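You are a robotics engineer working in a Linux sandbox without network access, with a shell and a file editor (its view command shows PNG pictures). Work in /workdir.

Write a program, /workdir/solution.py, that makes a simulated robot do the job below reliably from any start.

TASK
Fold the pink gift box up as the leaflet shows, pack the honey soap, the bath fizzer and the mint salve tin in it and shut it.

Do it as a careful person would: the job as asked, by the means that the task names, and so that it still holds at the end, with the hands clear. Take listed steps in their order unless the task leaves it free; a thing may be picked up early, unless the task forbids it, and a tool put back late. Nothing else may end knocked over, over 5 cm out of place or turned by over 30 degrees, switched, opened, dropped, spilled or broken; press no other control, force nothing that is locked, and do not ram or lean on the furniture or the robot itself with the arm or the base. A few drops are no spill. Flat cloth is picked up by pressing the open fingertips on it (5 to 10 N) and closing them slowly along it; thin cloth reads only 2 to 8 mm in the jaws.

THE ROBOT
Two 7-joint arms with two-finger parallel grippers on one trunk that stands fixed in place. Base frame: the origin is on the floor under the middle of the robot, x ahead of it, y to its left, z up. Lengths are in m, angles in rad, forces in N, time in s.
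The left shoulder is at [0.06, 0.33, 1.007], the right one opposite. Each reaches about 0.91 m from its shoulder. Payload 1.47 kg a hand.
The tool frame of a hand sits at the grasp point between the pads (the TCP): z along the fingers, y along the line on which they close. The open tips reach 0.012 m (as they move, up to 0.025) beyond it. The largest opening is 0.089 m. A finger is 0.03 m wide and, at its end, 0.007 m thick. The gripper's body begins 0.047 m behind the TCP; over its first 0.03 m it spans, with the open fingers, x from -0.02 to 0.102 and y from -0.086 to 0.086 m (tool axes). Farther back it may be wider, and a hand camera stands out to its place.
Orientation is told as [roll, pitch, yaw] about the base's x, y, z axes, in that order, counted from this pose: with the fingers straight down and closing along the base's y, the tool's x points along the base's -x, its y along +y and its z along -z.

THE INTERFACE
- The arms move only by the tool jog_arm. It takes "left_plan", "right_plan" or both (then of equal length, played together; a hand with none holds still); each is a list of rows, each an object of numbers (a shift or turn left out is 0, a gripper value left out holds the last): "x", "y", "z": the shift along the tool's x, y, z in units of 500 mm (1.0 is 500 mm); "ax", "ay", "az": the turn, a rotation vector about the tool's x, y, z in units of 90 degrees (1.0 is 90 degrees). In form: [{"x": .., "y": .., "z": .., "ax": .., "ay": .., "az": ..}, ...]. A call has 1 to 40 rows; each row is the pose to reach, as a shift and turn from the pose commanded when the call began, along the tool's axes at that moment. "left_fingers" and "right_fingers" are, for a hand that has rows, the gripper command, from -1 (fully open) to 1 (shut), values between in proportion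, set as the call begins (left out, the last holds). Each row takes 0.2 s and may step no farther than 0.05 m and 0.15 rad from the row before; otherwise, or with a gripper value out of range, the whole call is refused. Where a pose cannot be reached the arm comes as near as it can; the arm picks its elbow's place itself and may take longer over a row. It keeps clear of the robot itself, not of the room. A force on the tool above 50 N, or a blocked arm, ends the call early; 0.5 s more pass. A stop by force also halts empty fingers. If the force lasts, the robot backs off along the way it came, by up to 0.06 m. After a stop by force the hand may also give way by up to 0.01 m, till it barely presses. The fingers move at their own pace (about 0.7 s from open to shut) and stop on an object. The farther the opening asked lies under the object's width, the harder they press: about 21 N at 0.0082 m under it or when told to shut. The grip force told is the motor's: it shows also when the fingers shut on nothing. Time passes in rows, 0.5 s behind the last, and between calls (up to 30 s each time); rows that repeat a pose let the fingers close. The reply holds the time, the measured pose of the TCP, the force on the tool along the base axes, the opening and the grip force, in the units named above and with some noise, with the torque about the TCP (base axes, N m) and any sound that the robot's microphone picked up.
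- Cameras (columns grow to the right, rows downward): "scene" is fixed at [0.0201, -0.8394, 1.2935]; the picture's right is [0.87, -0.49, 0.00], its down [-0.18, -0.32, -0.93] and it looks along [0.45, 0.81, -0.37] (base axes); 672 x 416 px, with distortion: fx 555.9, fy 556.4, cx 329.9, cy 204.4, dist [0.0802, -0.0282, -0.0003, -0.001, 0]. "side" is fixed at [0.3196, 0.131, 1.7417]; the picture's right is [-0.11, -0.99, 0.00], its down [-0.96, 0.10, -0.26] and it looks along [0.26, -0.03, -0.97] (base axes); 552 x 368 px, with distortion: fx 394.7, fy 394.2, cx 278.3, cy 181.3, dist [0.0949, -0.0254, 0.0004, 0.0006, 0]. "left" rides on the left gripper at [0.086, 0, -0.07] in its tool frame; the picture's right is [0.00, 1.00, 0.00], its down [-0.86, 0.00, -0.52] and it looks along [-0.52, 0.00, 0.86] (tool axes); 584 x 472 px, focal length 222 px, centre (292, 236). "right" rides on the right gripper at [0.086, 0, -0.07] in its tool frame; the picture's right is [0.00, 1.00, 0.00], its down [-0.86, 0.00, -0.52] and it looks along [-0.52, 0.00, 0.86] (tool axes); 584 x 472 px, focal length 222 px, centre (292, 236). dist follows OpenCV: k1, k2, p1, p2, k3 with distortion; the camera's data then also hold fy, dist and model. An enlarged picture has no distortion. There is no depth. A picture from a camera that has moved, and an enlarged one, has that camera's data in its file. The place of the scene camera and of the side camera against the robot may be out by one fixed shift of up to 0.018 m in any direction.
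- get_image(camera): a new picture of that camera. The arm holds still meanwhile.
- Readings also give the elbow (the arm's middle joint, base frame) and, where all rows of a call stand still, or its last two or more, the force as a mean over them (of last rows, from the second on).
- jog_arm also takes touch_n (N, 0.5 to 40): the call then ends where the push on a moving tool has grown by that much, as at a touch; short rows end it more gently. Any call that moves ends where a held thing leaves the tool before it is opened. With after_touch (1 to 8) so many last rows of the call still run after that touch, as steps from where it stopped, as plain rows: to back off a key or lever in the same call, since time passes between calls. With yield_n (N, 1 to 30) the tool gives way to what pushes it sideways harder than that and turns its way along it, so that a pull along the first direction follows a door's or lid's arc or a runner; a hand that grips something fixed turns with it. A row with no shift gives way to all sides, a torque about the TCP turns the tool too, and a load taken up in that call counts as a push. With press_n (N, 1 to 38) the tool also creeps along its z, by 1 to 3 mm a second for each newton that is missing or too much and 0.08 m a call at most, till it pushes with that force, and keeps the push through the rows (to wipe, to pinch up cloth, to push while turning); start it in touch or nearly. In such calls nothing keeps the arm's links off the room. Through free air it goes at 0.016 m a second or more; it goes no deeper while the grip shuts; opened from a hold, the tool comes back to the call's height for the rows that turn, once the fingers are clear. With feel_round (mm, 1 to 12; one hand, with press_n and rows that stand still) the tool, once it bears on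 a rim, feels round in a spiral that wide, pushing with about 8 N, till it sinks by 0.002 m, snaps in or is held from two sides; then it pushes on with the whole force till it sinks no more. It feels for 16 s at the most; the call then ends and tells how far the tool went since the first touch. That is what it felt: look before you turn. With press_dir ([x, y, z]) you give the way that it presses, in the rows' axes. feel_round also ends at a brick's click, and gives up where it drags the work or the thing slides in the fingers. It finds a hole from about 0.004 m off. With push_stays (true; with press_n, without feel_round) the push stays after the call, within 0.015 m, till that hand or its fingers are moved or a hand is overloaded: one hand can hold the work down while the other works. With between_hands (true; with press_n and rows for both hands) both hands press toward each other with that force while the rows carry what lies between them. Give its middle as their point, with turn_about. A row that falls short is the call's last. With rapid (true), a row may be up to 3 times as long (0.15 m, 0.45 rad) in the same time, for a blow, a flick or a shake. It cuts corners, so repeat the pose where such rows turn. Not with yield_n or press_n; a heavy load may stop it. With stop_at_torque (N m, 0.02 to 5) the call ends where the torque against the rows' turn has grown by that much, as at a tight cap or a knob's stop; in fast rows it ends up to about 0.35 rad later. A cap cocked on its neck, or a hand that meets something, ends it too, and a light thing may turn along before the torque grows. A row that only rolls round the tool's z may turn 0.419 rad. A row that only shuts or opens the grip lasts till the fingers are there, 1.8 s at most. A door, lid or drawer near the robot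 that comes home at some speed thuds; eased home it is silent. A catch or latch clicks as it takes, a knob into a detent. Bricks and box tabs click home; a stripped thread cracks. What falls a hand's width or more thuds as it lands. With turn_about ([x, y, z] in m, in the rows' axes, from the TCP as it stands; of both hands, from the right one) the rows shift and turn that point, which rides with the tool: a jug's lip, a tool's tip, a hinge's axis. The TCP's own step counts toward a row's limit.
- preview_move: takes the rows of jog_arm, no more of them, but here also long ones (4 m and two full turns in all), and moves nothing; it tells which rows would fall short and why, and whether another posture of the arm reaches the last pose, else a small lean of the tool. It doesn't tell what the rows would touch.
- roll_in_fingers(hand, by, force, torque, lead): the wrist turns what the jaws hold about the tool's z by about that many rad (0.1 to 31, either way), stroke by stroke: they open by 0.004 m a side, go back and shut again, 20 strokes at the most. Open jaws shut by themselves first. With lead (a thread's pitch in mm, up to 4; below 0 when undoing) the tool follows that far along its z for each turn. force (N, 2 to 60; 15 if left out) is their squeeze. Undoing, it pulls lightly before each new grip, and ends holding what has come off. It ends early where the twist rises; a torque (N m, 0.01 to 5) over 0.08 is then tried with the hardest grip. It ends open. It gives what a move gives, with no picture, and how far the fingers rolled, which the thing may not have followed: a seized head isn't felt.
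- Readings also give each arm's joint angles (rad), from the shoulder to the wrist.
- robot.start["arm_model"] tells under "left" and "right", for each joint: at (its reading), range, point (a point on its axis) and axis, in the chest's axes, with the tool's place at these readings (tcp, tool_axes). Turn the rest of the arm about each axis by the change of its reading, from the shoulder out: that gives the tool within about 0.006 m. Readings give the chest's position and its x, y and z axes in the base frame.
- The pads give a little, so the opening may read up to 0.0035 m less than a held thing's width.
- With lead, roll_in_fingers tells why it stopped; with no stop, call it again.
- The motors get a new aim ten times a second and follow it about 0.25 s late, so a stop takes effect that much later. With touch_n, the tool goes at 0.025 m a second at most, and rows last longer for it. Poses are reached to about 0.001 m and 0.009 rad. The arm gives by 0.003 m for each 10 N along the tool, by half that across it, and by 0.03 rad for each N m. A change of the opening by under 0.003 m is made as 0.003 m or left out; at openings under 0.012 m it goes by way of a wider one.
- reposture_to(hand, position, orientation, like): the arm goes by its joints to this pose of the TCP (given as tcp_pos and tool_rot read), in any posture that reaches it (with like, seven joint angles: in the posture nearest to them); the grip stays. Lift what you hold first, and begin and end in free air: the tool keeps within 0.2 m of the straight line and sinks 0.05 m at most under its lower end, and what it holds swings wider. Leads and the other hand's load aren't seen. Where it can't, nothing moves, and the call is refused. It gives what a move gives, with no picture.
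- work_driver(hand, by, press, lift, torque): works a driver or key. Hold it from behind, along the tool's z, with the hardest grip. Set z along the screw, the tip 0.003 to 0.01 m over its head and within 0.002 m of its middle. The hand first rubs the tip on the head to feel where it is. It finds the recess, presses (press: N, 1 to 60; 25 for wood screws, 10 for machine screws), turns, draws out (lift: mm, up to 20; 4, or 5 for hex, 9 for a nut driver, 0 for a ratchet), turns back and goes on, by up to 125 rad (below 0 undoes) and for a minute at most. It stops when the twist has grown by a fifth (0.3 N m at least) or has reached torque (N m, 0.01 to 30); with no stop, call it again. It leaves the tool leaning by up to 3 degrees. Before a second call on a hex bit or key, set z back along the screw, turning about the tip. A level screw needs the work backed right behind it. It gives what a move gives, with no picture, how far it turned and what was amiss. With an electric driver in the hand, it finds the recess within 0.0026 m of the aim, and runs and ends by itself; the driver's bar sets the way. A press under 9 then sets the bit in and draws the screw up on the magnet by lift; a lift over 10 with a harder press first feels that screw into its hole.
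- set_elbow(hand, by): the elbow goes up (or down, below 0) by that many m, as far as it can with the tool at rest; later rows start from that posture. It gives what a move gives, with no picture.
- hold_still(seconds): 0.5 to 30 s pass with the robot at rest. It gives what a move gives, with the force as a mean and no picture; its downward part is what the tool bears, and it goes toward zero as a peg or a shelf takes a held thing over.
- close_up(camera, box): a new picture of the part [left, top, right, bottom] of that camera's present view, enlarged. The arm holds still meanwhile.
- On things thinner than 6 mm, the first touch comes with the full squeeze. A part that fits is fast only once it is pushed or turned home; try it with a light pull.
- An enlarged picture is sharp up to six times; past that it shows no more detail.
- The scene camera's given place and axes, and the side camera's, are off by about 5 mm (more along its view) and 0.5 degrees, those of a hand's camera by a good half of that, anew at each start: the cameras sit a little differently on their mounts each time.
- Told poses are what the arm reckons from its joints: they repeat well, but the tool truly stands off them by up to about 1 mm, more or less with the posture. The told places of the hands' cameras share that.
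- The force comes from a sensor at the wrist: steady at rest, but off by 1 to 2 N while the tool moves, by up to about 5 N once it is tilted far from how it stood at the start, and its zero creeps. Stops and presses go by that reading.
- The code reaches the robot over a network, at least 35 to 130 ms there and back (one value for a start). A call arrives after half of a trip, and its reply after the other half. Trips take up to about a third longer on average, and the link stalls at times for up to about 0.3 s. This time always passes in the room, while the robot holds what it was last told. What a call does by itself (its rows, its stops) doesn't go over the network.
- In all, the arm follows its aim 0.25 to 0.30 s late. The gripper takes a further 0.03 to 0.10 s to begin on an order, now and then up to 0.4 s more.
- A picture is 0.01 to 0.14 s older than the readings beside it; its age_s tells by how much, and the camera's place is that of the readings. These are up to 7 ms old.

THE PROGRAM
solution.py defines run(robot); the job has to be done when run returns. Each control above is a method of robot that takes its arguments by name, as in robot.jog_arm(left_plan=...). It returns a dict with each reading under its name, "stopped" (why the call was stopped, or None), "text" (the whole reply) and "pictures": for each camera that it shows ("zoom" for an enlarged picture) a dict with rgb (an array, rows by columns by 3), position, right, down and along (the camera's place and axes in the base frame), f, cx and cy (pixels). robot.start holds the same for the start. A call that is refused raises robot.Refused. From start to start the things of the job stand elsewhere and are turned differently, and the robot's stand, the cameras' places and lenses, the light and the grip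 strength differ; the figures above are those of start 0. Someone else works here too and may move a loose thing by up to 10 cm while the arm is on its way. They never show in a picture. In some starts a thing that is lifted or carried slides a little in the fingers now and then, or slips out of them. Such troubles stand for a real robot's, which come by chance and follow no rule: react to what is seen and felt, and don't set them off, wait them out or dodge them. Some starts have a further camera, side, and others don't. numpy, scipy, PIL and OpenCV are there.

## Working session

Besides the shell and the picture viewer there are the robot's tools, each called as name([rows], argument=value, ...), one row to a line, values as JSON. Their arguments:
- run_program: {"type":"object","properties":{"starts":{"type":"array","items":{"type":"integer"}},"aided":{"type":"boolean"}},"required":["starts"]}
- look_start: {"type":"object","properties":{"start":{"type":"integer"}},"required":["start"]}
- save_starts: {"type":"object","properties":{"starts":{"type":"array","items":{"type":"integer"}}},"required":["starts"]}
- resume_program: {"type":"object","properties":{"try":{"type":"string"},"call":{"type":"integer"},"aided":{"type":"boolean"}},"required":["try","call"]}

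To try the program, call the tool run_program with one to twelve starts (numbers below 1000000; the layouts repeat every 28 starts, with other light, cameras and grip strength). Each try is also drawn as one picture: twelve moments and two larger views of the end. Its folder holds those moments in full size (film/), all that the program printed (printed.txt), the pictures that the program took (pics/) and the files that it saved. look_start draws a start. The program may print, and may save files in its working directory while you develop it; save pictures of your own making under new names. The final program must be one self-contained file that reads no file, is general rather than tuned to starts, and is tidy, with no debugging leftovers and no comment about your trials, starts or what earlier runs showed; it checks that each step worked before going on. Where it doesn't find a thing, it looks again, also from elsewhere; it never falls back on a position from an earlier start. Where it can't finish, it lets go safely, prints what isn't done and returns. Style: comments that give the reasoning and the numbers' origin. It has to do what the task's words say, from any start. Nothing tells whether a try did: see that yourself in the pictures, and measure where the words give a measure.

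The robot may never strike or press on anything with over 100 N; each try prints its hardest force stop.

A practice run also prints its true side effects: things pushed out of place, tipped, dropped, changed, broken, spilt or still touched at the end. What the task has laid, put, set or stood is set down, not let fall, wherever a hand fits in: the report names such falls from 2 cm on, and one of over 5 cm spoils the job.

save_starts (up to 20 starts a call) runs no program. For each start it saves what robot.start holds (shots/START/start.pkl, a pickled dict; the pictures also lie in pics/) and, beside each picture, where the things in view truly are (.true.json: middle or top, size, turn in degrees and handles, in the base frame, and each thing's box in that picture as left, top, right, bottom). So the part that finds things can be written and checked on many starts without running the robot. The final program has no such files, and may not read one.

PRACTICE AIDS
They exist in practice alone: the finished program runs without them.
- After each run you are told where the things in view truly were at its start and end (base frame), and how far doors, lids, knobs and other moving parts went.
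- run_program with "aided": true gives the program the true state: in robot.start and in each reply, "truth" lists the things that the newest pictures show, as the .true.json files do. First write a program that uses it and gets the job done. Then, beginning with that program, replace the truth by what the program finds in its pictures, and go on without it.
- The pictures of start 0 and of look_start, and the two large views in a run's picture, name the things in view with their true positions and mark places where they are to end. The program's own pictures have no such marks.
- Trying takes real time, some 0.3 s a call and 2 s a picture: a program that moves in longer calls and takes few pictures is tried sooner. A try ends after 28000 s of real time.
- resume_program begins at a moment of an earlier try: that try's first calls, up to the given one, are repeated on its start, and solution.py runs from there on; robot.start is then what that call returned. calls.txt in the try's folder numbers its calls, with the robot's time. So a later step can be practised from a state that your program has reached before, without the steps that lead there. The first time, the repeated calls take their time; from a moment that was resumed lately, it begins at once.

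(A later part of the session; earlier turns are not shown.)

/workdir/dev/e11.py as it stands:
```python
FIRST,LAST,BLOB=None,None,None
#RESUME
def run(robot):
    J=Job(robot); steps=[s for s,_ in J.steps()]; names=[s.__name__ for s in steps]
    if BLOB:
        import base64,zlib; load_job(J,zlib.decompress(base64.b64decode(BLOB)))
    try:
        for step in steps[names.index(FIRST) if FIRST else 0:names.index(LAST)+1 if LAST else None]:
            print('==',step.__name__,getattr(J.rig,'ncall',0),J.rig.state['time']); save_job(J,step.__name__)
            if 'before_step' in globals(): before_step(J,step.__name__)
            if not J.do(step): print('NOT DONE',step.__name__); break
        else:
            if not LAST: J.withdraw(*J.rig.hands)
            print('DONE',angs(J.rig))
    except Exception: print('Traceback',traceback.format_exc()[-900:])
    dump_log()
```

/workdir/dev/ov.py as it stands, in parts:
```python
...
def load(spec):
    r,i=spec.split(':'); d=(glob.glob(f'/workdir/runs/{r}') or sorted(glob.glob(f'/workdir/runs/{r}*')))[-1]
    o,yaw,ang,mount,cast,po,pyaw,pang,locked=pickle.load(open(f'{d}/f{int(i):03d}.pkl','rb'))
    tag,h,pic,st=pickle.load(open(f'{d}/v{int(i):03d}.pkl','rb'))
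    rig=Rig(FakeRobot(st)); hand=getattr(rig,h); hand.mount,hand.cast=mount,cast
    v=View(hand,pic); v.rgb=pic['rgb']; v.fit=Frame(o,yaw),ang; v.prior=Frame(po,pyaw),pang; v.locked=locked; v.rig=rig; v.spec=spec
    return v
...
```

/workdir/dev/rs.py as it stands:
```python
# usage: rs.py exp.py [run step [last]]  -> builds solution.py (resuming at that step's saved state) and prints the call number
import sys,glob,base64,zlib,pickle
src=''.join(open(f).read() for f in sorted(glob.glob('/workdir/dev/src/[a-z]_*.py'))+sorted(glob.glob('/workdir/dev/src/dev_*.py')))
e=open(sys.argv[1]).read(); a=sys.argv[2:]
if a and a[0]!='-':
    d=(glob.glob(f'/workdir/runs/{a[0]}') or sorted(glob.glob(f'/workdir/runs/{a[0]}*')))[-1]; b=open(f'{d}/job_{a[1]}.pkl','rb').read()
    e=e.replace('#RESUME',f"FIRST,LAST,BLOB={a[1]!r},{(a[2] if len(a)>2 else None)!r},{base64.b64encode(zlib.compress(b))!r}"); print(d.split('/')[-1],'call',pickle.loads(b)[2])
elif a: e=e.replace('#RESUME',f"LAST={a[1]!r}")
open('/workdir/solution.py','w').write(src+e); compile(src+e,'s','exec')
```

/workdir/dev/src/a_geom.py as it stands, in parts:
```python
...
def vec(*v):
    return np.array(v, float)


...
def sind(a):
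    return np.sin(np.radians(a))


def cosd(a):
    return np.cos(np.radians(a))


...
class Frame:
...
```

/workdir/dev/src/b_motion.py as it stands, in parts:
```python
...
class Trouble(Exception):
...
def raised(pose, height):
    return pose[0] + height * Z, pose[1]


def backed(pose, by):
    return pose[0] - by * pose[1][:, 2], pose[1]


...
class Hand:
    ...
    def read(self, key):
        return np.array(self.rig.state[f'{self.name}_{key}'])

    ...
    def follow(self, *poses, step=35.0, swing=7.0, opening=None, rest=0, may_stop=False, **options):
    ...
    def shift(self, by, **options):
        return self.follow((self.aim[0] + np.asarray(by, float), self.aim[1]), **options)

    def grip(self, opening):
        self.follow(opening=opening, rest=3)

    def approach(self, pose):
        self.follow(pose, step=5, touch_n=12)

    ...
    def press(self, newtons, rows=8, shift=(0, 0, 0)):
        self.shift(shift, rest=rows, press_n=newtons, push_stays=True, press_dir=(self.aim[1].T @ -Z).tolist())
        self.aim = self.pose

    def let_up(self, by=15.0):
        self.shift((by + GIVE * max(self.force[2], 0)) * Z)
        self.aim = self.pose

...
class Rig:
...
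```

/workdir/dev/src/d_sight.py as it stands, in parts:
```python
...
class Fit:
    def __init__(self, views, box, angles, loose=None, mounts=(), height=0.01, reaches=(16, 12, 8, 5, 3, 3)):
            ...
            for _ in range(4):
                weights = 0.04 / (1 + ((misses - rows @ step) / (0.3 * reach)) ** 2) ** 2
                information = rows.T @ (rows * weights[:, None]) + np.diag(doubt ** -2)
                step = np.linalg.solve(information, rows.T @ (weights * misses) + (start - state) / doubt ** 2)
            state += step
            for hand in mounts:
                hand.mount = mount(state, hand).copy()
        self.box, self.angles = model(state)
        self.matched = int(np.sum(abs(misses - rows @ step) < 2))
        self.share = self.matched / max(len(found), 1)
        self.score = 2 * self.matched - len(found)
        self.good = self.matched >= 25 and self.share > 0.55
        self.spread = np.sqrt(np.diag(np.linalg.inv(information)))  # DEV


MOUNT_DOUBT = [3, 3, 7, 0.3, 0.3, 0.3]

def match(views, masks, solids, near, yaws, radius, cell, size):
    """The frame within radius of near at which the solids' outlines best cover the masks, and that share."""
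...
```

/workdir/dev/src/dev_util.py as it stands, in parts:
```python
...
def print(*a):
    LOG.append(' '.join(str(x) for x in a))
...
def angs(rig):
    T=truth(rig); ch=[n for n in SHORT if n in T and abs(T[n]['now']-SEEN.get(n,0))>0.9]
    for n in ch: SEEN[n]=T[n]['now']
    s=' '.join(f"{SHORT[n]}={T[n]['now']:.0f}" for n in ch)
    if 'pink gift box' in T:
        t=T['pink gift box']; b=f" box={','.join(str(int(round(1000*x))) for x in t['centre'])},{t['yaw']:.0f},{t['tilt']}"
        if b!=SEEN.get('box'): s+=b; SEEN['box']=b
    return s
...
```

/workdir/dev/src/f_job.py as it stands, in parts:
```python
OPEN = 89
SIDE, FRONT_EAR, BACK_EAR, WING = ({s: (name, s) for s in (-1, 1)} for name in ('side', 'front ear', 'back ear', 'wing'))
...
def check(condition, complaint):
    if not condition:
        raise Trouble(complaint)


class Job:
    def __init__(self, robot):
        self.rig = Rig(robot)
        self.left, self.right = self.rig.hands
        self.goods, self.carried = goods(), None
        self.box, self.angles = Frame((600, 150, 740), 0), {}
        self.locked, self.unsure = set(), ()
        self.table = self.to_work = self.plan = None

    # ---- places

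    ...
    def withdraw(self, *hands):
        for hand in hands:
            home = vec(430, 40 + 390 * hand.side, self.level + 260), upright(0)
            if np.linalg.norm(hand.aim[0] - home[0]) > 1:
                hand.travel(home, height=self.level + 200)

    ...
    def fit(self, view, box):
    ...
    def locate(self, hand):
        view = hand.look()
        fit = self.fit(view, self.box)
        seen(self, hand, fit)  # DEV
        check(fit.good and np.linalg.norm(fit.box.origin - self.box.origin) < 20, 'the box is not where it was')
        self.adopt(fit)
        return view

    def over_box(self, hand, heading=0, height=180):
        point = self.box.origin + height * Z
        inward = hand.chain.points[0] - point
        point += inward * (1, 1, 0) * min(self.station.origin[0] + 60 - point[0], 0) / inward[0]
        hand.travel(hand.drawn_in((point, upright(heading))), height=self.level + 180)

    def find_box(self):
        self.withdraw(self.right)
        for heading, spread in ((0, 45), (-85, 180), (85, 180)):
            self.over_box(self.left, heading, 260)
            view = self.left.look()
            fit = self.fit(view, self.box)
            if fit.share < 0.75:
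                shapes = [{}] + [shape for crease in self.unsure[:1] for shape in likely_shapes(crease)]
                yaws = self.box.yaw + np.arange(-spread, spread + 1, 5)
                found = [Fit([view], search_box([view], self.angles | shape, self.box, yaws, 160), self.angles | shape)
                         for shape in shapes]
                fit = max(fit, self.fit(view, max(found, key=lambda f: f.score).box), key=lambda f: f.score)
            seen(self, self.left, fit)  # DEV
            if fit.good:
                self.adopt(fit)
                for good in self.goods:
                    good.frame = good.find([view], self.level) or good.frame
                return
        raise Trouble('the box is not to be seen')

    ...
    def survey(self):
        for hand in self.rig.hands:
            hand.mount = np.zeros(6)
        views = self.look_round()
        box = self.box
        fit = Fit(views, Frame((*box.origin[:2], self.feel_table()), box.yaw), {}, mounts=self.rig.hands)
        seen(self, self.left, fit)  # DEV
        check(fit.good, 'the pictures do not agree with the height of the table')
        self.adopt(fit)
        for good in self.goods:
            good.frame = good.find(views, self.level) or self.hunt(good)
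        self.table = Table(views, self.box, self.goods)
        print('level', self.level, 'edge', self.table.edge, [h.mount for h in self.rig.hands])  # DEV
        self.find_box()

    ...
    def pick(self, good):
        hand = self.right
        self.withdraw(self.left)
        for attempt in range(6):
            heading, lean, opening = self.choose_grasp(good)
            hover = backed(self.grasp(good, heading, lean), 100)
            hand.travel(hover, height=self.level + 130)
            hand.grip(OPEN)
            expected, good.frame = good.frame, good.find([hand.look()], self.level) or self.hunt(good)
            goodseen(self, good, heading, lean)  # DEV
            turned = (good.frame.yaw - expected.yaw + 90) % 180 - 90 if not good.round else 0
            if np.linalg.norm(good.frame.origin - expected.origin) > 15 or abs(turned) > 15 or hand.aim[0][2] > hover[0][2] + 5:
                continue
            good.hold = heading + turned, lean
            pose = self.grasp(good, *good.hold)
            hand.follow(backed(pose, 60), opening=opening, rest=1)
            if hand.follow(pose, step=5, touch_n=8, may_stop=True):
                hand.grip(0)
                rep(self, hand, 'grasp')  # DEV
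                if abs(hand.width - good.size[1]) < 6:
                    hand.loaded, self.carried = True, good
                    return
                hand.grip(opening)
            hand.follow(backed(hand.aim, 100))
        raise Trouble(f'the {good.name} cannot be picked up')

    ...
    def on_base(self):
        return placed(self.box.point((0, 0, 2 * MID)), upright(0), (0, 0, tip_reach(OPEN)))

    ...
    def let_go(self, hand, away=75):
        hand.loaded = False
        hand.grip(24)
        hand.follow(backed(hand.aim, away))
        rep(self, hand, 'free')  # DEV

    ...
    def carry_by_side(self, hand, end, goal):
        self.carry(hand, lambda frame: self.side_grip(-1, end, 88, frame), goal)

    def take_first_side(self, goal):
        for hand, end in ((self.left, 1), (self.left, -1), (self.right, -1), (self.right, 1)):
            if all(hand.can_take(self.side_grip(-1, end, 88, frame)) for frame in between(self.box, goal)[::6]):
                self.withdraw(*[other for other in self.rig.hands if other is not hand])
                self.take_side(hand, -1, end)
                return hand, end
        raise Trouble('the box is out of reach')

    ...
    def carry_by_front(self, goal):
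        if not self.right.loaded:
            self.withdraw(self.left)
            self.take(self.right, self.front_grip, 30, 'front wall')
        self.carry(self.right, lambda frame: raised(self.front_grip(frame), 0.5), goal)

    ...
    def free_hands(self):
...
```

```bash
cd /workdir && cat > dev/inj_a.py <<'E'
def shove(J,by,yaw):
    belief=J.box; J.free_hands(); goal=Frame(J.box.origin+vec(*by,0),J.box.yaw+yaw); hand=J.left
    if 'front' in J.locked: hand=J.right; J.carry_by_front(goal); J.let_go(hand,90)
    elif J.angles.get(SIDE[-1],0)>35: hand,end=J.take_first_side(goal); J.carry_by_side(hand,end,goal); J.let_go(hand,90)
    else:
        J.over_box(hand); hand.follow(raised(J.on_base(),120),raised(J.on_base(),25),opening=OPEN); hand.approach(raised(J.on_base(),2)); hand.press(8); hand.shift(vec(*by,0),step=8,press_n=8); hand.let_up(20)
    J.withdraw(*J.rig.hands); J.box=belief; print('SHOVED',by,yaw,angs(J.rig))
SHOVES={'first_side':((20,70),0),'second_side':((50,60),14),'front_ears':((-10,70),-12),'front_wall':((60,40),10),'back_ears':((40,60),-15),'lid_parts':((50,-40),12),'pack':((30,60),15),'shut_lid':((40,-50),-12)}
def before_step(J,name):
    if name in SHOVES: shove(J,*SHOVES[name])
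E
cat dev/inj_a.py dev/e11.py > dev/e12.py; python3 dev/rs.py dev/e12.py
```

```text
(no output)
```

run_program(starts=[27], aided=true)

```text
start 27: the program ran to its end; ended at 423 s after 239 calls; force stops 0; side effects: none; picture: runs/054_start27/film.png
truly, at the start (base frame, m): pink gift box middle [0.52, 0.173, 0.741], turned 1.0 degrees; honey soap middle [0.566, -0.104, 0.75], turned -111.0 degrees; pink gift box inside top [0.52, 0.174, 0.743], turned 1.0 degrees; bath fizzer middle [0.718, -0.147, 0.75], turned -57.0 degrees; mint salve tin middle [0.442, -0.128, 0.749], turned 114.0 degrees; pink gift box left back ear middle [0.408, 0.277, 0.741], turned to 0.0 degrees (shut 90.0, open 0.0); pink gift box left side middle [0.409, 0.171, 0.741], turned to 0.0 degrees (shut 90.0, open 0.0); pink gift box back wall middle [0.519, 0.279, 0.741], turned to -0.0 degrees (shut 90.0, open 0.0); pink gift box left lid wing middle [0.417, 0.382, 0.741], turned to 0.0 degrees (shut 90.0, open 0.0); pink gift box lid middle [0.518, 0.38, 0.741], turned to 0.0 degrees (shut 90.0, open 0.0); pink gift box left front ear middle [0.411, 0.064, 0.741], turned to -0.0 degrees (shut 90.0, open 0.0); pink gift box front wall middle [0.522, 0.066, 0.741], turned to -0.0 degrees (shut 90.0, open 0.0); pink gift box right back ear middle [0.63, 0.28, 0.741], turned to 0.0 degrees (shut 90.0, open 0.0); pink gift box right side middle [0.631, 0.174, 0.741], turned to 0.0 degrees (shut 90.0, open 0.0); pink gift box wall top middle [0.522, 0.038, 0.741], turned to -0.0 degrees (shut 90.0, open 0.0); pink gift box right lid wing middle [0.618, 0.384, 0.741], turned to 0.0 degrees (shut 90.0, open 0.0)
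truly, at the end (base frame, m): pink gift box middle [0.54, 0.11, 0.742], turned 0.0 degrees; honey soap middle [0.607, -0.185, 0.75], turned -135.0 degrees; pink gift box inside top [0.54, 0.112, 0.743], turned 0.0 degrees; bath fizzer middle [0.718, -0.147, 0.75], turned -57.0 degrees; mint salve tin middle [0.456, -0.175, 0.75], turned 128.0 degrees; pink gift box left lid wing middle [0.439, 0.32, 0.742], turned to 0.0 degrees (shut 90.0, open 0.0); pink gift box lid flap middle [0.539, 0.414, 0.741], turned to 0.0 degrees (shut 90.0, open 0.0); pink gift box lid middle [0.54, 0.317, 0.741], turned to 0.0 degrees (shut 90.0, open 0.0); pink gift box left back ear middle [0.429, 0.216, 0.742], turned to 0.0 degrees (shut 90.0, open 0.0); pink gift box right lid wing middle [0.641, 0.321, 0.742], turned to 0.0 degrees (shut 90.0, open 0.0); pink gift box back wall middle [0.54, 0.216, 0.741], turned to -0.0 degrees (shut 90.0, open 0.0); pink gift box right back ear middle [0.651, 0.216, 0.742], turned to 0.0 degrees (shut 90.0, open 0.0); pink gift box inner wall middle [0.541, -0.051, 0.742], turned to -0.0 degrees (shut 90.0, open 0.0); pink gift box left side middle [0.429, 0.11, 0.742], turned to 0.0 degrees (shut 90.0, open 0.0); pink gift box wall top middle [0.541, -0.024, 0.742], turned to -0.0 degrees (shut 90.0, open 0.0); pink gift box left front ear middle [0.429, 0.002, 0.742], turned to 0.0 degrees (shut 90.0, open 0.0)
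truly, parts that move: pink gift box left back ear turns from 90 (shut) to 0 (open) degrees: 0 at the start, 0 to 0 on the way, 0 at the end; pink gift box left side turns from 90 (shut) to 0 (open) degrees: 0 at the start, 0 to 0 on the way, 0 at the end; pink gift box back wall turns from 90 (shut) to 0 (open) degrees: -0 at the start, -0 to -0 on the way, -0 at the end; pink gift box left lid wing turns from 90 (shut) to 0 (open) degrees: 0 at the start, 0 to 0 on the way, 0 at the end; pink gift box lid turns from 90 (shut) to 0 (open) degrees: 0 at the start, 0 to 0 on the way, 0 at the end; pink gift box left front ear turns from 90 (shut) to 0 (open) degrees: -0 at the start, -0 to -0 on the way, 0 at the end; pink gift box front wall turns from 90 (shut) to 0 (open) degrees: -0 at the start, -0 to -0 on the way, 0 at the end; pink gift box right back ear turns from 90 (shut) to 0 (open) degrees: 0 at the start, 0 to 0 on the way, 0 at the end
TROUBLE first_side  
TROUBLE first_side  
NOT DONE first_side
```

```bash
cd /workdir && cut -c1-220 runs/054_start27/log.txt
```

```text
== survey 0 0.0
8 see4 l 702 0.87 err -0.3,-2.4,-0.3 
11 see5 l 278 0.98 err -2.2,-2.1,-0.1 
15 see5 l 799 0.98 err -1.7,-1.8,0.0 
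level 739.5488858448059 edge 374.0 [array([-1.2,  0.1,  0.5, -0. ,  0. , -0.2]), array([ 0.7,  0. , -5. ,  0.1,  0.2, -0.2])]
19 see6 l 276 0.97 err -2.1,-1.3,-0.0 
== lay_out 19 41.4
plan [545.  120.  739.5] 0.8041792028718078 left 1
23 see7 honey 567,-104 h70 l0 1.05 err 1,0,1
26 grasp r 45,-276,30 F0,0,0 w46.1  box=520,172,742,1,0 
28 above r 83,-356,58 F0,-0,-1 w46.1  
30 down r 83,-357,30 F-0,-0,0 w46.1  stopped in row 9 (right hand):
36 see8 mint  441,-130 h30 l0 1.10 err -1,-2,0
39 grasp r -81,-299,30 F1,0,0 w46.1  
41 above r -70,-346,58 F0,0,-0 w46.1  
43 down r -69,-345,30 F0,-0,0 w46.1  stopped in row 9 (right hand):
49 see9 l 277 0.98 err -2.0,-1.4,-0.0 
57 see10 l 291 0.97 err -2.5,-1.2,0.1 
== calibrate 57 104.0
63 see13 l 666 0.95 err -1.8,-0.3,0.1 
mount [-2.7  0.5 -0.7  0.   0.1 -0.1]
71 see16 r 597 0.96 err -0.6,-1.9,0.1 
mount [-0.2 -0.7 -4.1  0.1  0.2 -0.1]
== first_side 73 130.1
SHOVED (20, 70) 0  box=568,186,742,2,0
83 see17 l 50 0.25 err -2.4,-58.4,-0.5 
Trouble: the box is not where it was. Letting go.
TROUBLE first_side  
89 see18 l 279 0.95 err -1.9,-1.3,0.2 
plan [545.  130.  739.5] 2.031704962158628 left 1
98 see19 l 280 0.93 err -1.5,-0.4,0.1 
106 see20 l 290 0.96 err -1.9,-0.9,0.1 
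108 see21 l 196 0.96 err -0.9,-0.7,0.3 
116 hold r -2,-44,20 F3,1,34 w90.4  box=551,134,741,2,0 
118 see22 l 73 0.54 err -0.5,0.1,0.4 
Trouble: the box is not where it was. Letting go.
TROUBLE first_side  
ALARM stopped in row 3 (right hand): the held thing left the tool;
131 see23 l 281 0.96 err -2.2,-0.4,0.1 
134 see24 l 187 0.95 err -1.5,-0.3,0.4 
141 hold r -3,-44,20 F3,2,33 w90.4  box=545,131,741,1,0 
143 see25 l 73 0.55 err 0.0,-0.5,0.3 
Trouble: the box is not where it was. Letting go.
TROUBLE first_side  
ALARM stopped in row 3 (right hand): the held thing left the tool;
156 see26 l 290 0.96 err -2.1,-0.8,0.2 
159 see27 l 188 0.96 err -1.3,-0.8,0.4 
167 hold r -2,-44,20 F2,-0,34 w90.4  box=540,126,741,1,0 
169 see28 l 73 0.52 err -0.7,0.0,0.4 
Trouble: the box is not where it was. Letting go.
TROUBLE first_side  
ALARM stopped in row 1 (right hand): the held thing left the tool;
182 see29 l 286 0.95 err -1.4,-0.5,-0.1 
185 see30 l 188 0.96 err -0.9,-0.4,0.2 
192 hold r -2,-44,20 F2,1,33 w90.4  box=534,124,741,1,0 
194 see31 l 70 0.53 err -0.9,0.0,0.3 
Trouble: the box is not where it was. Letting go.
TROUBLE first_side  
ALARM stopped in row 1 (right hand): the held thing left the tool;
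207 see32 l 285 0.96 err -1.6,-0.3,0.2 
plan [545.  110.  739.5] 0.18014798189710746 left 1
216 see33 l 286 0.95 err -2.2,-0.7,-0.0 
218 see34 l 199 0.96 err -1.4,-0.8,0.2 
226 hold r -2,-44,20 F3,0,34 w90.4  box=548,113,741,1,0 
228 see35 l 72 0.53 err -0.4,-0.4,0.4 
Trouble: the box is not where it was. Letting go.
TROUBLE first_side  
ALARM stopped in row 1 (right hand): the held thing left the tool;
NOT DONE first_side
```

```bash
cd /workdir && cat dev/ov.py; python3 dev/ov.py 2 800 054_start27:22 054_start27:35
```

```text
# ov.py cols width run:idx ...   overlay of saved fits
import sys
exec(open('/workdir/dev/offv.py').read().replace("class FakeRobot","print=_print\nclass FakeRobot"))
def load(spec):
    r,i=spec.split(':'); d=(glob.glob(f'/workdir/runs/{r}') or sorted(glob.glob(f'/workdir/runs/{r}*')))[-1]
    o,yaw,ang,mount,cast,po,pyaw,pang,locked=pickle.load(open(f'{d}/f{int(i):03d}.pkl','rb'))
    tag,h,pic,st=pickle.load(open(f'{d}/v{int(i):03d}.pkl','rb'))
    rig=Rig(FakeRobot(st)); hand=getattr(rig,h); hand.mount,hand.cast=mount,cast
    v=View(hand,pic); v.rgb=pic['rgb']; v.fit=Frame(o,yaw),ang; v.prior=Frame(po,pyaw),pang; v.locked=locked; v.rig=rig; v.spec=spec
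    return v
if sys.argv[0].endswith('ov.py'):
    ims=[]
    for s in sys.argv[3:]:
        v=load(s); im=overlay(v,*v.fit); cv2.putText(im,s,(5,20),0,.7,(0,255,255),2); ims.append(im)
    sheet(ims,int(sys.argv[1]),int(sys.argv[2]))
```

View /workdir/dev/t.png

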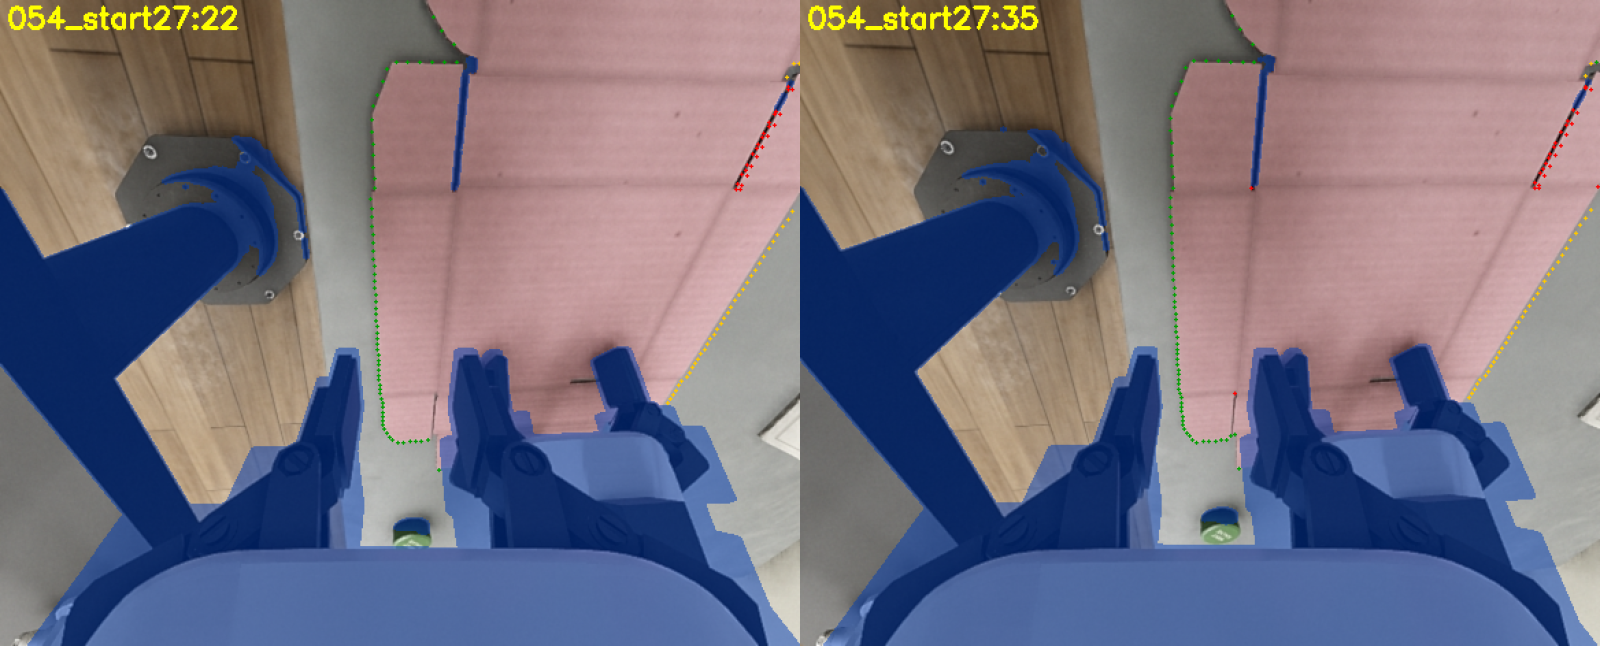

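```bash
cd /workdir && python3 - <<'E'
p='dev/src/d_sight.py'; s=open(p).read()
s=s.replace("""        self.spread = np.sqrt(np.diag(np.linalg.inv(information)))  # DEV
""","""        self.res, self.n = abs(misses - rows @ step), len(found)  # DEV
""")
open(p,'w').write(s)
E
cat > dev/o19.py <<'E'
exec(open('/workdir/dev/ov.py').read())
import re
from multiprocessing import Pool
def one(d):
    cv2.setNumThreads(1); rng=np.random.default_rng(1); out=[]; step=''
    for l in open(d+'/log.txt'):
        if l.startswith('=='): step=l.split()[1]
        m=re.match(r'\d+ see(\d+) [lr] (\d+) ([\d.]+) err ([-\d.]+),([-\d.]+)',l)
        if not m or step in('survey','calibrate','feel_table') or abs(float(m[5]))>20: continue
        v=load(f"{d.split('/')[-1]}:{m[1]}"); box,ang=v.fit; loose={n:2 for n in ang if n not in v.locked}
        def st(f): return [np.sum(f.res<t)/max(f.n,1) for t in (2,3,4,9)]+[f.n]
        f=Fit([v],box,ang,loose); a=rng.choice([0,90,180,270,rng.uniform(0,360)]); r=rng.uniform(30,100)
        g=Fit([v],Frame(box.origin+r*vec(cosd(a),sind(a),0),box.yaw),ang,loose)
        out.append((v.spec,step,st(f),st(g),np.linalg.norm(g.box.origin-box.origin),r,a))
    return out
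ds=sorted(glob.glob('/workdir/runs/05[2-4]_*'))
with Pool(2) as p: R=sum(p.map(one,ds),[])
pickle.dump(R,open('/workdir/dev/shares.pkl','wb'))
np.set_printoptions(precision=2)
t=np.array([r[2] for r in R]); f=np.array([r[3] for r in R if r[4]>10])
print(len(t),len(f))
for q in (0,0.5,2,10,50): print('true',q,np.percentile(t,q,axis=0))
for q in (100,99,97,90,50): print('false',q,np.percentile(f,q,axis=0))
for r in sorted(R,key=lambda r:r[2][2])[:10]: print(r[0],r[1],np.array(r[2]))
for r in sorted([r for r in R if r[4]>10],key=lambda r:-r[3][2])[:10]: print(r[0],r[1],np.array(r[3]),np.round(r[4:]))
E
time python3 dev/o19.py
```

```text
727 686
true 0 [ 0.52  0.65  0.71  0.71 79.  ]
true 0.5 [ 0.54  0.68  0.73  0.75 92.52]
true 2 [  0.66   0.71   0.76   0.77 109.  ]
true 10 [  0.78   0.82   0.83   0.84 129.  ]
true 50 [  0.89   0.92   0.93   0.94 193.  ]
false 100 [  0.51   0.58   0.59   0.61 437.  ]
false 99 [  0.43   0.51   0.54   0.55 397.6 ]
false 97 [  0.39   0.44   0.47   0.49 336.35]
false 90 [  0.31   0.34   0.36   0.38 295.  ]
false 50 [  0.15   0.16   0.17   0.17 183.  ]
053_start21:27 front_ears [  0.62   0.65   0.71   0.71 208.  ]
053_start25:27 front_ears [  0.63   0.7    0.71   0.72 216.  ]
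052_start3:27 front_ears [  0.67   0.68   0.73   0.75 201.  ]
053_start24:25 front_ears [  0.67   0.69   0.73   0.74 196.  ]
052_start22:23 front_ears [  0.63   0.68   0.73   0.76 208.  ]
053_start20:26 front_ears [  0.66   0.73   0.75   0.75 226.  ]
052_start2:26 front_ears [  0.64   0.67   0.75   0.77 179.  ]
053_start18:18 first_side [  0.74   0.75   0.75   0.75 161.  ]
052_start7:25 front_ears [  0.65   0.68   0.75   0.76 186.  ]
052_start2:25 front_ears [  0.69   0.74   0.75   0.76 219.  ]
053_start9:19 first_side [  0.51   0.58   0.59   0.61 130.  ] [ 47.  53. 271.]
052_start22:37 lid_parts [  0.39   0.51   0.59   0.6  326.  ] [75. 75. 99.]
053_start16:38 lid_parts [  0.48   0.56   0.59   0.59 313.  ] [74. 75. 99.]
052_start4:39 lid_parts [  0.43   0.53   0.55   0.56 308.  ] [73. 75. 99.]
053_start24:38 lid_parts [  0.44   0.51   0.55   0.55 330.  ] [75. 75. 99.]
053_start23:39 lid_parts [  0.42   0.5    0.54   0.55 311.  ] [75. 75. 99.]
054_start27:28 first_side [  0.39   0.49   0.54   0.54 109.  ] [72. 74. 90.]
053_start21:40 lid_parts [  0.41   0.5    0.54   0.54 315.  ] [74. 75. 99.]
053_start25:41 lid_parts [  0.49   0.53   0.54   0.54 296.  ] [74. 75. 99.]
052_start26:17 first_side [  0.48   0.52   0.54   0.54 157.  ] [ 21.  32. 198.]
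real	1m31.871s
user	2m48.557s
sys	0m1.208s
```

```bash
cd /workdir && python3 - <<'E'
p='dev/src/d_sight.py'; s=open(p).read()
old=s[s.index("        self.matched = int(np.sum("):s.index("MOUNT_DOUBT = ")]
new='''        left = abs(misses - rows @ step)
        self.matched = int(np.sum(left < 2))
        self.score = 2 * self.matched - len(found)
        self.share = np.sum(left < 4) / len(found) if self.matched >= 25 else 0.0


SURE, LIKELY, PASSABLE = 0.8, 0.62, 0.45
'''
s=s.replace(old,new)
open(p,'w').write(s)
p='dev/src/f_job.py'; s=open(p).read()
s=s.replace("check(fit.good and np.linalg.norm(fit.box.origin - self.box.origin) < 20, 'the box is not where it was')",
 "check(fit.share > self.least_share and np.linalg.norm(fit.box.origin - self.box.origin) < 20,\n              'the box is not where it was')")
s=s.replace("if fit.share < 0.75:","if fit.share < SURE:").replace("if fit.good:","if fit.share > LIKELY:").replace("check(fit.good, ","check(fit.share > LIKELY, ")
s=s.replace("""        self.table = self.to_work = self.plan = None
""","""        self.table = self.to_work = self.plan = None
        self.least_share = LIKELY
""")
s=s.replace("""        for attempt in range(6):
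            try:
                if attempt and self.table:""","""        for attempt in range(6):
            self.least_share = LIKELY if attempt < 2 else PASSABLE
            try:
                if attempt and self.table:""")
open(p,'w').write(s)
E
grep -n "\.good\b\|share" dev/src/f_job.py; python3 dev/rs.py dev/e12.py 054 first_side
```

```text
43:        self.least_share = LIKELY
96:        check(fit.share > self.least_share and np.linalg.norm(fit.box.origin - self.box.origin) < 20,
113:            if fit.share < SURE:
120:            if fit.share > LIKELY:
167:        check(fit.share > LIKELY, 'the pictures do not agree with the height of the table')
185:            if fit.share < SURE:
307:            print(good.name[:5], self.box.local(good.frame.origin)[:2], f'{good.share:.2f}', self.is_packed(good))  # DEV
847:            self.least_share = LIKELY if attempt < 2 else PASSABLE
054_start27 call 73
```

resume_program(try="054_start27", call=73, aided=true)

```text
start 27: the program ran to its end; ended at 1580 s after 732 calls; force stops 0; side effects: none; picture: runs/055_start27/film.png
truly, at the start (base frame, m): pink gift box middle [0.52, 0.173, 0.741], turned 1.0 degrees; honey soap middle [0.566, -0.104, 0.75], turned -111.0 degrees; pink gift box inside top [0.52, 0.174, 0.743], turned 1.0 degrees; bath fizzer middle [0.718, -0.147, 0.75], turned -57.0 degrees; mint salve tin middle [0.442, -0.128, 0.749], turned 114.0 degrees; pink gift box left back ear middle [0.408, 0.277, 0.741], turned to 0.0 degrees (shut 90.0, open 0.0); pink gift box left side middle [0.409, 0.171, 0.741], turned to 0.0 degrees (shut 90.0, open 0.0); pink gift box back wall middle [0.519, 0.279, 0.741], turned to -0.0 degrees (shut 90.0, open 0.0); pink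 gift box left lid wing middle [0.417, 0.382, 0.741], turned to 0.0 degrees (shut 90.0, open 0.0); pink gift box lid middle [0.518, 0.38, 0.741], turned to 0.0 degrees (shut 90.0, open 0.0); pink gift box left front ear middle [0.411, 0.064, 0.741], turned to -0.0 degrees (shut 90.0, open 0.0); pink gift box front wall middle [0.522, 0.066, 0.741], turned to -0.0 degrees (shut 90.0, open 0.0); pink gift box right back ear middle [0.63, 0.28, 0.741], turned to 0.0 degrees (shut 90.0, open 0.0); pink gift box right side middle [0.631, 0.174, 0.741], turned to 0.0 degrees (shut 90.0, open 0.0); pink gift box wall top middle [0.522, 0.038, 0.741], turned to -0.0 degrees (shut 90.0, open 0.0); pink gift box right lid wing middle [0.618, 0.384, 0.741], turned to 0.0 degrees (shut 90.0, open 0.0)
truly, at the end (base frame, m): pink gift box middle [0.516, 0.101, 0.741], turned 0.0 degrees; honey soap middle [0.48, 0.093, 0.753], turned -90.0 degrees; pink gift box inside top [0.516, 0.102, 0.743], turned 0.0 degrees; bath fizzer middle [0.552, 0.072, 0.753], turned 3.0 degrees; mint salve tin middle [0.552, 0.13, 0.753], turned -171.0 degrees; pink gift box left back ear middle [0.457, 0.179, 0.766], turned to 89.6 degrees (shut 90.0, open 0.0); pink gift box back wall middle [0.516, 0.183, 0.766], turned to 87.9 degrees (shut 90.0, open 0.0); pink gift box right back ear middle [0.576, 0.179, 0.766], turned to 89.4 degrees (shut 90.0, open 0.0); pink gift box lid middle [0.516, 0.107, 0.79], turned to 92.2 degrees (shut 90.0, open 0.0); pink gift box left lid wing middle [0.434, 0.104, 0.771], turned to 88.2 degrees (shut 90.0, open 0.0); pink gift box left side middle [0.43, 0.101, 0.766], turned to 89.2 degrees (shut 90.0, open 0.0); pink gift box right lid wing middle [0.599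, 0.104, 0.771], turned to 87.8 degrees (shut 90.0, open 0.0); pink gift box wall top middle [0.517, 0.022, 0.791], turned to 88.9 degrees (shut 90.0, open 0.0); pink gift box right side middle [0.603, 0.101, 0.766], turned to 89.5 degrees (shut 90.0, open 0.0); pink gift box left front ear middle [0.459, 0.022, 0.766], turned to 89.6 degrees (shut 90.0, open 0.0); pink gift box front wall middle [0.517, 0.019, 0.766], turned to 89.4 degrees (shut 90.0, open 0.0)
truly, parts that move: pink gift box left back ear turns from 90 (shut) to 0 (open) degrees: 0 at the start, -24.1 to 144.7 on the way, 89.6 at the end; pink gift box left side turns from 90 (shut) to 0 (open) degrees: 0 at the start, 0 to 146.3 on the way, 89.2 at the end; pink gift box back wall turns from 90 (shut) to 0 (open) degrees: -0 at the start, -1.9 to 90.5 on the way, 87.9 at the end; pink gift box left lid wing turns from 90 (shut) to 0 (open) degrees: 0 at the start, 0 to 148.1 on the way, 88.2 at the end; pink gift box lid turns from 90 (shut) to 0 (open) degrees: 0 at the start, -3 to 92.2 on the way, 92.2 at the end; pink gift box left front ear turns from 90 (shut) to 0 (open) degrees: -0 at the start, -23.7 to 146.5 on the way, 89.6 at the end; pink gift box front wall turns from 90 (shut) to 0 (open) degrees: -0 at the start, -0 to 90.6 on the way, 89.4 at the end; pink gift box right back ear turns from 90 (shut) to 0 (open) degrees: 0 at the start, -26.4 to 143.8 on the way, 89.4 at the end
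TROUBLE pack  
TROUBLE shut_lid  
DONE
```

```bash
cd /workdir && grep -n "^==\|SHOVED\|Trouble\|see\|REFUSED\|STOP" runs/055_start27/log.txt | cut -c1-130 | grep -A3 "SHOVED" | grep -v "^--"
```

```text
2:SHOVED (20, 70) 0  box=568,185,742,2,0
3:83 see1 l 54 0.44 err -2.6,-56.8,-0.6 
4:Trouble: the box is not where it was. Letting go.
6:89 see2 l 280 0.97 err -1.9,-0.4,-0.0 
28:SHOVED (50, 60) 14 
29:172 see9 l 2 0.00 err -49.6,-61.2,-14.1 LS~91(87)
30:Trouble: the box is not where it was. Letting go.
32:178 see10 l 212 0.94 err -2.0,-0.6,-0.1 LS~91(87)
53:SHOVED (-10, 70) -12 
55:260 see17 r 1 0.00 err 9.4,-73.6,12.5 LS~90(87)
56:Trouble: the box is not where it was. Letting go.
58:271 see18 l 198 0.92 err -2.6,-1.0,0.1 LS~90(87)
80:SHOVED (60, 40) 10 
82:345 see26 r 1 0.00 err -60.6,-40.4,-9.7 LS~89(92)
83:Trouble: the box is not where it was. Letting go.
85:357 see27 l 217 0.83 err -1.5,-0.1,0.2 LS~89(82)
112:SHOVED (40, 60) -15 
113:460 see33 r 5 0.00 err -40.7,-59.3,14.7 WT~90(87)
114:Trouble: the box is not where it was. Letting go.
116:466 see34 l 195 0.98 err -2.3,-1.1,0.1 WT~90(87)
149:SHOVED (50, -40) 12 LID=-1
150:553 see45 r 9 0.00 err -54.5,37.4,-9.8 BW~42(34)
151:Trouble: the box is not where it was. Letting go.
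153:560 see46 l 230 0.94 err -2.3,-0.7,-0.3 
185:SHOVED (30, 60) 15 
186:661 see55 r 5 0.00 err -28.8,-59.9,-15.4 FL~67(71)
187:Trouble: the box is not where it was. Letting go.
189:667 see56 l 192 0.99 err -2.1,-2.1,-0.1 
228:SHOVED (40, -50) -12 
229:752 see67 r 0 0.00 err -40.9,49.7,12.3 
230:Trouble: the box is not where it was. Letting go.
232:758 see68 l 208 0.87 err -2.2,-1.1,0.2 
```

```bash
cd /workdir; cat > dev/inj_b.py <<'E'
COUNT={}
def nth(key):
    COUNT[key]=COUNT.get(key,0)+1; return COUNT[key]
def slip(J,hand,what):
    hand.loaded=False; hand.grip(14); hand.follow(backed(hand.aim,25),step=8,may_stop=True); print('INJECT',what,angs(J.rig)); raise Trouble('injected slip')
_crease=Job.crease
def crease(J,hand,grip,start,angle,seconds):
    key=(J.stepname,nth(J.stepname))
    part={('first_side',1):0.1,('second_side',1):0.5,('front_ears',1):0.6,('back_ears',2):0.35,('lid_parts',1):0.6,('lid_parts',4):0.5,('lid_parts',7):0.6}.get(key)
    if part:
        hand.follow(*[grip(a) for a in np.linspace(start,start+part*(angle-start),14)[1:]]); slip(J,hand,key)
    _crease(J,hand,grip,start,angle,seconds)
Job.crease=crease
_wait=Rig.wait
def wait(rig,seconds):
    J=rig.J
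    if J.stepname=='front_wall' and seconds==8 and nth('roll')==1: print('INJECT roll',angs(rig)); raise Trouble('injected stop')
    if J.stepname=='back_wall' and nth('bw')==1: slip(J,J.left,'back wall')
    _wait(rig,seconds)
Rig.wait=wait
_tucker=Job.tucker
def tucker(J,y,z):
    if z>60 and y>-100 and COUNT.get('shut',0)==0: y=-108
    if (y,z)==(-140,110): nth('shut')
    return _tucker(J,y,z)
Job.tucker=tucker
def before_step(J,name): J.stepname=name; J.rig.J=J
E
cat dev/inj_b.py dev/e11.py > dev/e13.py; python3 dev/rs.py dev/e13.py
```

```text
(no output)
```

run_program(starts=[31], aided=true)

```text
start 31: the program ran to its end; ended at 266 s after 164 calls; force stops 0; side effects: none; picture: runs/056_start31/film.png
truly, at the start (base frame, m): pink gift box middle [0.568, 0.19, 0.741], turned 51.0 degrees; honey soap middle [0.633, -0.13, 0.75], turned 81.0 degrees; pink gift box inside top [0.566, 0.192, 0.743], turned 51.0 degrees; bath fizzer middle [0.541, -0.274, 0.75], turned -53.0 degrees; mint salve tin middle [0.548, -0.064, 0.749], turned -116.0 degrees; pink gift box left back ear middle [0.416, 0.172, 0.741], turned to 0.0 degrees (shut 90.0, open 0.0); pink gift box left lid wing middle [0.341, 0.246, 0.741], turned to 0.0 degrees (shut 90.0, open 0.0); pink gift box back wall middle [0.486, 0.258, 0.741], turned to -0.0 degrees (shut 90.0, open 0.0); pink gift box lid middle [0.408, 0.322, 0.741], turned to -0.0 degrees (shut 90.0, open 0.0); pink gift box left side middle [0.497, 0.104, 0.741], turned to 0.0 degrees (shut 90.0, open 0.0); pink gift box left front ear middle [0.58, 0.036, 0.741], turned to -0.0 degrees (shut 90.0, open 0.0); pink gift box right back ear middle [0.556, 0.343, 0.741], turned to 0.0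 degrees (shut 90.0, open 0.0); pink gift box lid flap middle [0.333, 0.383, 0.741], turned to -0.0 degrees (shut 90.0, open 0.0); pink gift box right lid wing middle [0.469, 0.402, 0.741], turned to 0.0 degrees (shut 90.0, open 0.0); pink gift box right side middle [0.638, 0.276, 0.741], turned to -0.0 degrees (shut 90.0, open 0.0); pink gift box front wall middle [0.65, 0.123, 0.741], turned to -0.0 degrees (shut 90.0, open 0.0)
truly, at the end (base frame, m): pink gift box middle [0.548, 0.152, 0.742], turned 1.0 degrees; honey soap middle [0.639, -0.148, 0.75], turned 45.0 degrees; pink gift box inside top [0.548, 0.153, 0.743], turned 1.0 degrees; bath fizzer middle [0.541, -0.274, 0.75], turned -53.0 degrees; mint salve tin middle [0.528, -0.179, 0.75], turned -101.0 degrees; pink gift box left side middle [0.451, 0.15, 0.764], turned to 65.2 degrees (shut 90.0, open 0.0); pink gift box left back ear middle [0.449, 0.256, 0.764], turned to 0.0 degrees (shut 90.0, open 0.0); pink gift box left front ear middle [0.452, 0.043, 0.764], turned to 0.0 degrees (shut 90.0, open 0.0); pink gift box back wall middle [0.546, 0.258, 0.741], turned to -0.0 degrees (shut 90.0, open 0.0); pink gift box front wall middle [0.549, 0.045, 0.741], turned to -0.0 degrees (shut 90.0, open 0.0); pink gift box left lid wing middle [0.444, 0.36, 0.742], turned to 0.0 degrees (shut 90.0, open 0.0); pink gift box wall top middle [0.55, 0.017, 0.741], turned to 0.0 degrees (shut 90.0, open 0.0); pink gift box lid middle [0.544, 0.359, 0.741], turned to 0.0 degrees (shut 90.0, open 0.0); pink gift box inner wall middle [0.55, -0.01, 0.742], turned to 0.0 degrees (shut 90.0, open 0.0); pink gift box right side middle [0.659, 0.153, 0.742], turned to 0.3 degrees (shut 90.0, open 0.0); pink gift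 box right back ear middle [0.657, 0.259, 0.742], turned to 0.3 degrees (shut 90.0, open 0.0)
truly, parts that move: pink gift box left back ear turns from 90 (shut) to 0 (open) degrees: 0 at the start, 0 to 0 on the way, 0 at the end; pink gift box left lid wing turns from 90 (shut) to 0 (open) degrees: 0 at the start, 0 to 0 on the way, 0 at the end; pink gift box back wall turns from 90 (shut) to 0 (open) degrees: -0 at the start, -0 to 0.3 on the way, -0 at the end; pink gift box lid turns from 90 (shut) to 0 (open) degrees: -0 at the start, -0 to -0 on the way, 0 at the end; pink gift box left side turns from 90 (shut) to 0 (open) degrees: 0 at the start, 0 to 125.3 on the way, 65.2 at the end; pink gift box left front ear turns from 90 (shut) to 0 (open) degrees: -0 at the start, -0 to -0 on the way, 0 at the end; pink gift box right back ear turns from 90 (shut) to 0 (open) degrees: 0 at the start, 0 to 0.3 on the way, 0.3 at the end; pink gift box lid flap turns from 90 (shut) to 0 (open) degrees: -0 at the start, -0 to -0 on the way, 0 at the end
TROUBLE first_side  
TROUBLE first_side  
NOT DONE first_side
```

```bash
cd /workdir; sed -n '/== first_side/,$p' runs/056_start31/log.txt | cut -c1-200; grep plan runs/056_start31/log.txt
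```

```text
== first_side 81 137.3
83 see18 r 173 0.98 err 0.5,-2.6,0.0 
89 hold l 1,45,20 F2,0,33 w89.9  box=518,103,741,47,0 
91 see19 r 115 0.93 err -0.2,-1.2,0.1 
97 in r -133,-20,0 F-12,1,7 w42.1  box=518,104,741,47,0 
108 lifted r -113,-21,36 F-11,-0,5 w42.1 LS=48 box=520,106,741,48,0 
111 set r -123,-21,29 F-1,0,4 w40.0 LS=15 box=520,106,741,47,0 
114 pinch r -84,-20,59 F3,-0,-0 w3.5 LS=87 
ALARM stopped in row 2 (left hand): the held thing left the tool; 
120 carried r -88,-20,58 F-1,-0,1 w3.2  box=517,152,742,0,0 
INJECT ('first_side', 1) LS=50 box=542,154,742,3,0
Trouble: injected slip. Letting go.
TROUBLE first_side  
130 see20 l 285 0.99 err 0.5,-1.8,-0.3 
134 see21 l 140 0.95 err 1.9,-1.1,-0.4 
137 pinch l -112,20,53 F1,1,3 w3.2 LS=58 box=550,154,741,3,0 
139 carried l -86,20,62 F2,0,8 w3.2 LS=84 box=521,151,741,0,0 
STOP out of reach [461.4 170.3 791. ] [-0.4  0.7  5.9] [ 0.4  1.2 -0.2  0.9 -2.8 -1.7 -1.4]
Trouble: the left hand was stopped (out of reach). Letting go.
TROUBLE first_side  LS=125 box=513,151,741,0,0
STOP out of reach [461.9 171.  823.3] [ 0.2 -0.8 -0.1] [ 0.2  1.2  0.1  0.9 -3.1 -1.7 -1.3]
STOP out of reach [460.  171.1 833.4] [ 0.  -0.5 -0.2] [ 0.2  1.1  0.1  0.9 -3.1 -1.7 -1.3]
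Trouble: the left hand was stopped (out of reach). Letting go.
TROUBLE first_side  LS=65 box=548,152,742,1,0
STOP out of reach [458.6 172.  848.9] [ 0.1 -0.5 -0.5] [ 0.2  1.1  0.1  1.  -3.1 -1.7 -1.3]
STOP out of reach [457.1 172.2 860.6] [ 0.2 -0.3 -0.2] [ 0.2  1.   0.1  1.  -3.  -1.7 -1.3]
Trouble: the left hand was stopped (out of reach). Letting go.
TROUBLE first_side  
STOP out of reach [455.6 173.4 872. ] [ 0.2 -0.4 -0.3] [ 0.2  1.   0.1  1.  -3.  -1.7 -1.3]
STOP out of reach [452.6 173.6 883.4] [ 0.5 -0.5 -0.4] [ 0.2  1.   0.1  1.1 -3.  -1.7 -1.3]
Trouble: the left hand was stopped (out of reach). Letting go.
TROUBLE first_side  
STOP out of reach [450.9 174.1 895.1] [ 0.1 -0.5 -0.5] [ 0.2  0.9  0.1  1.1 -3.  -1.7 -1.3]
STOP out of reach [449.6 175.2 902.2] [ 0.2 -0.3 -0.3] [ 0.2  0.9  0.1  1.1 -3.  -1.7 -1.3]
Trouble: the left hand was stopped (out of reach). Letting go.
TROUBLE first_side  
STOP out of reach [446.7 174.8 912.7] [-0.2 -0.3 -0.9] [ 0.2  0.9  0.2  1.1 -3.1 -1.6 -1.2]
NOT DONE first_side
plan [515.  100.  740.3] 50.564626261189915 right -1
```

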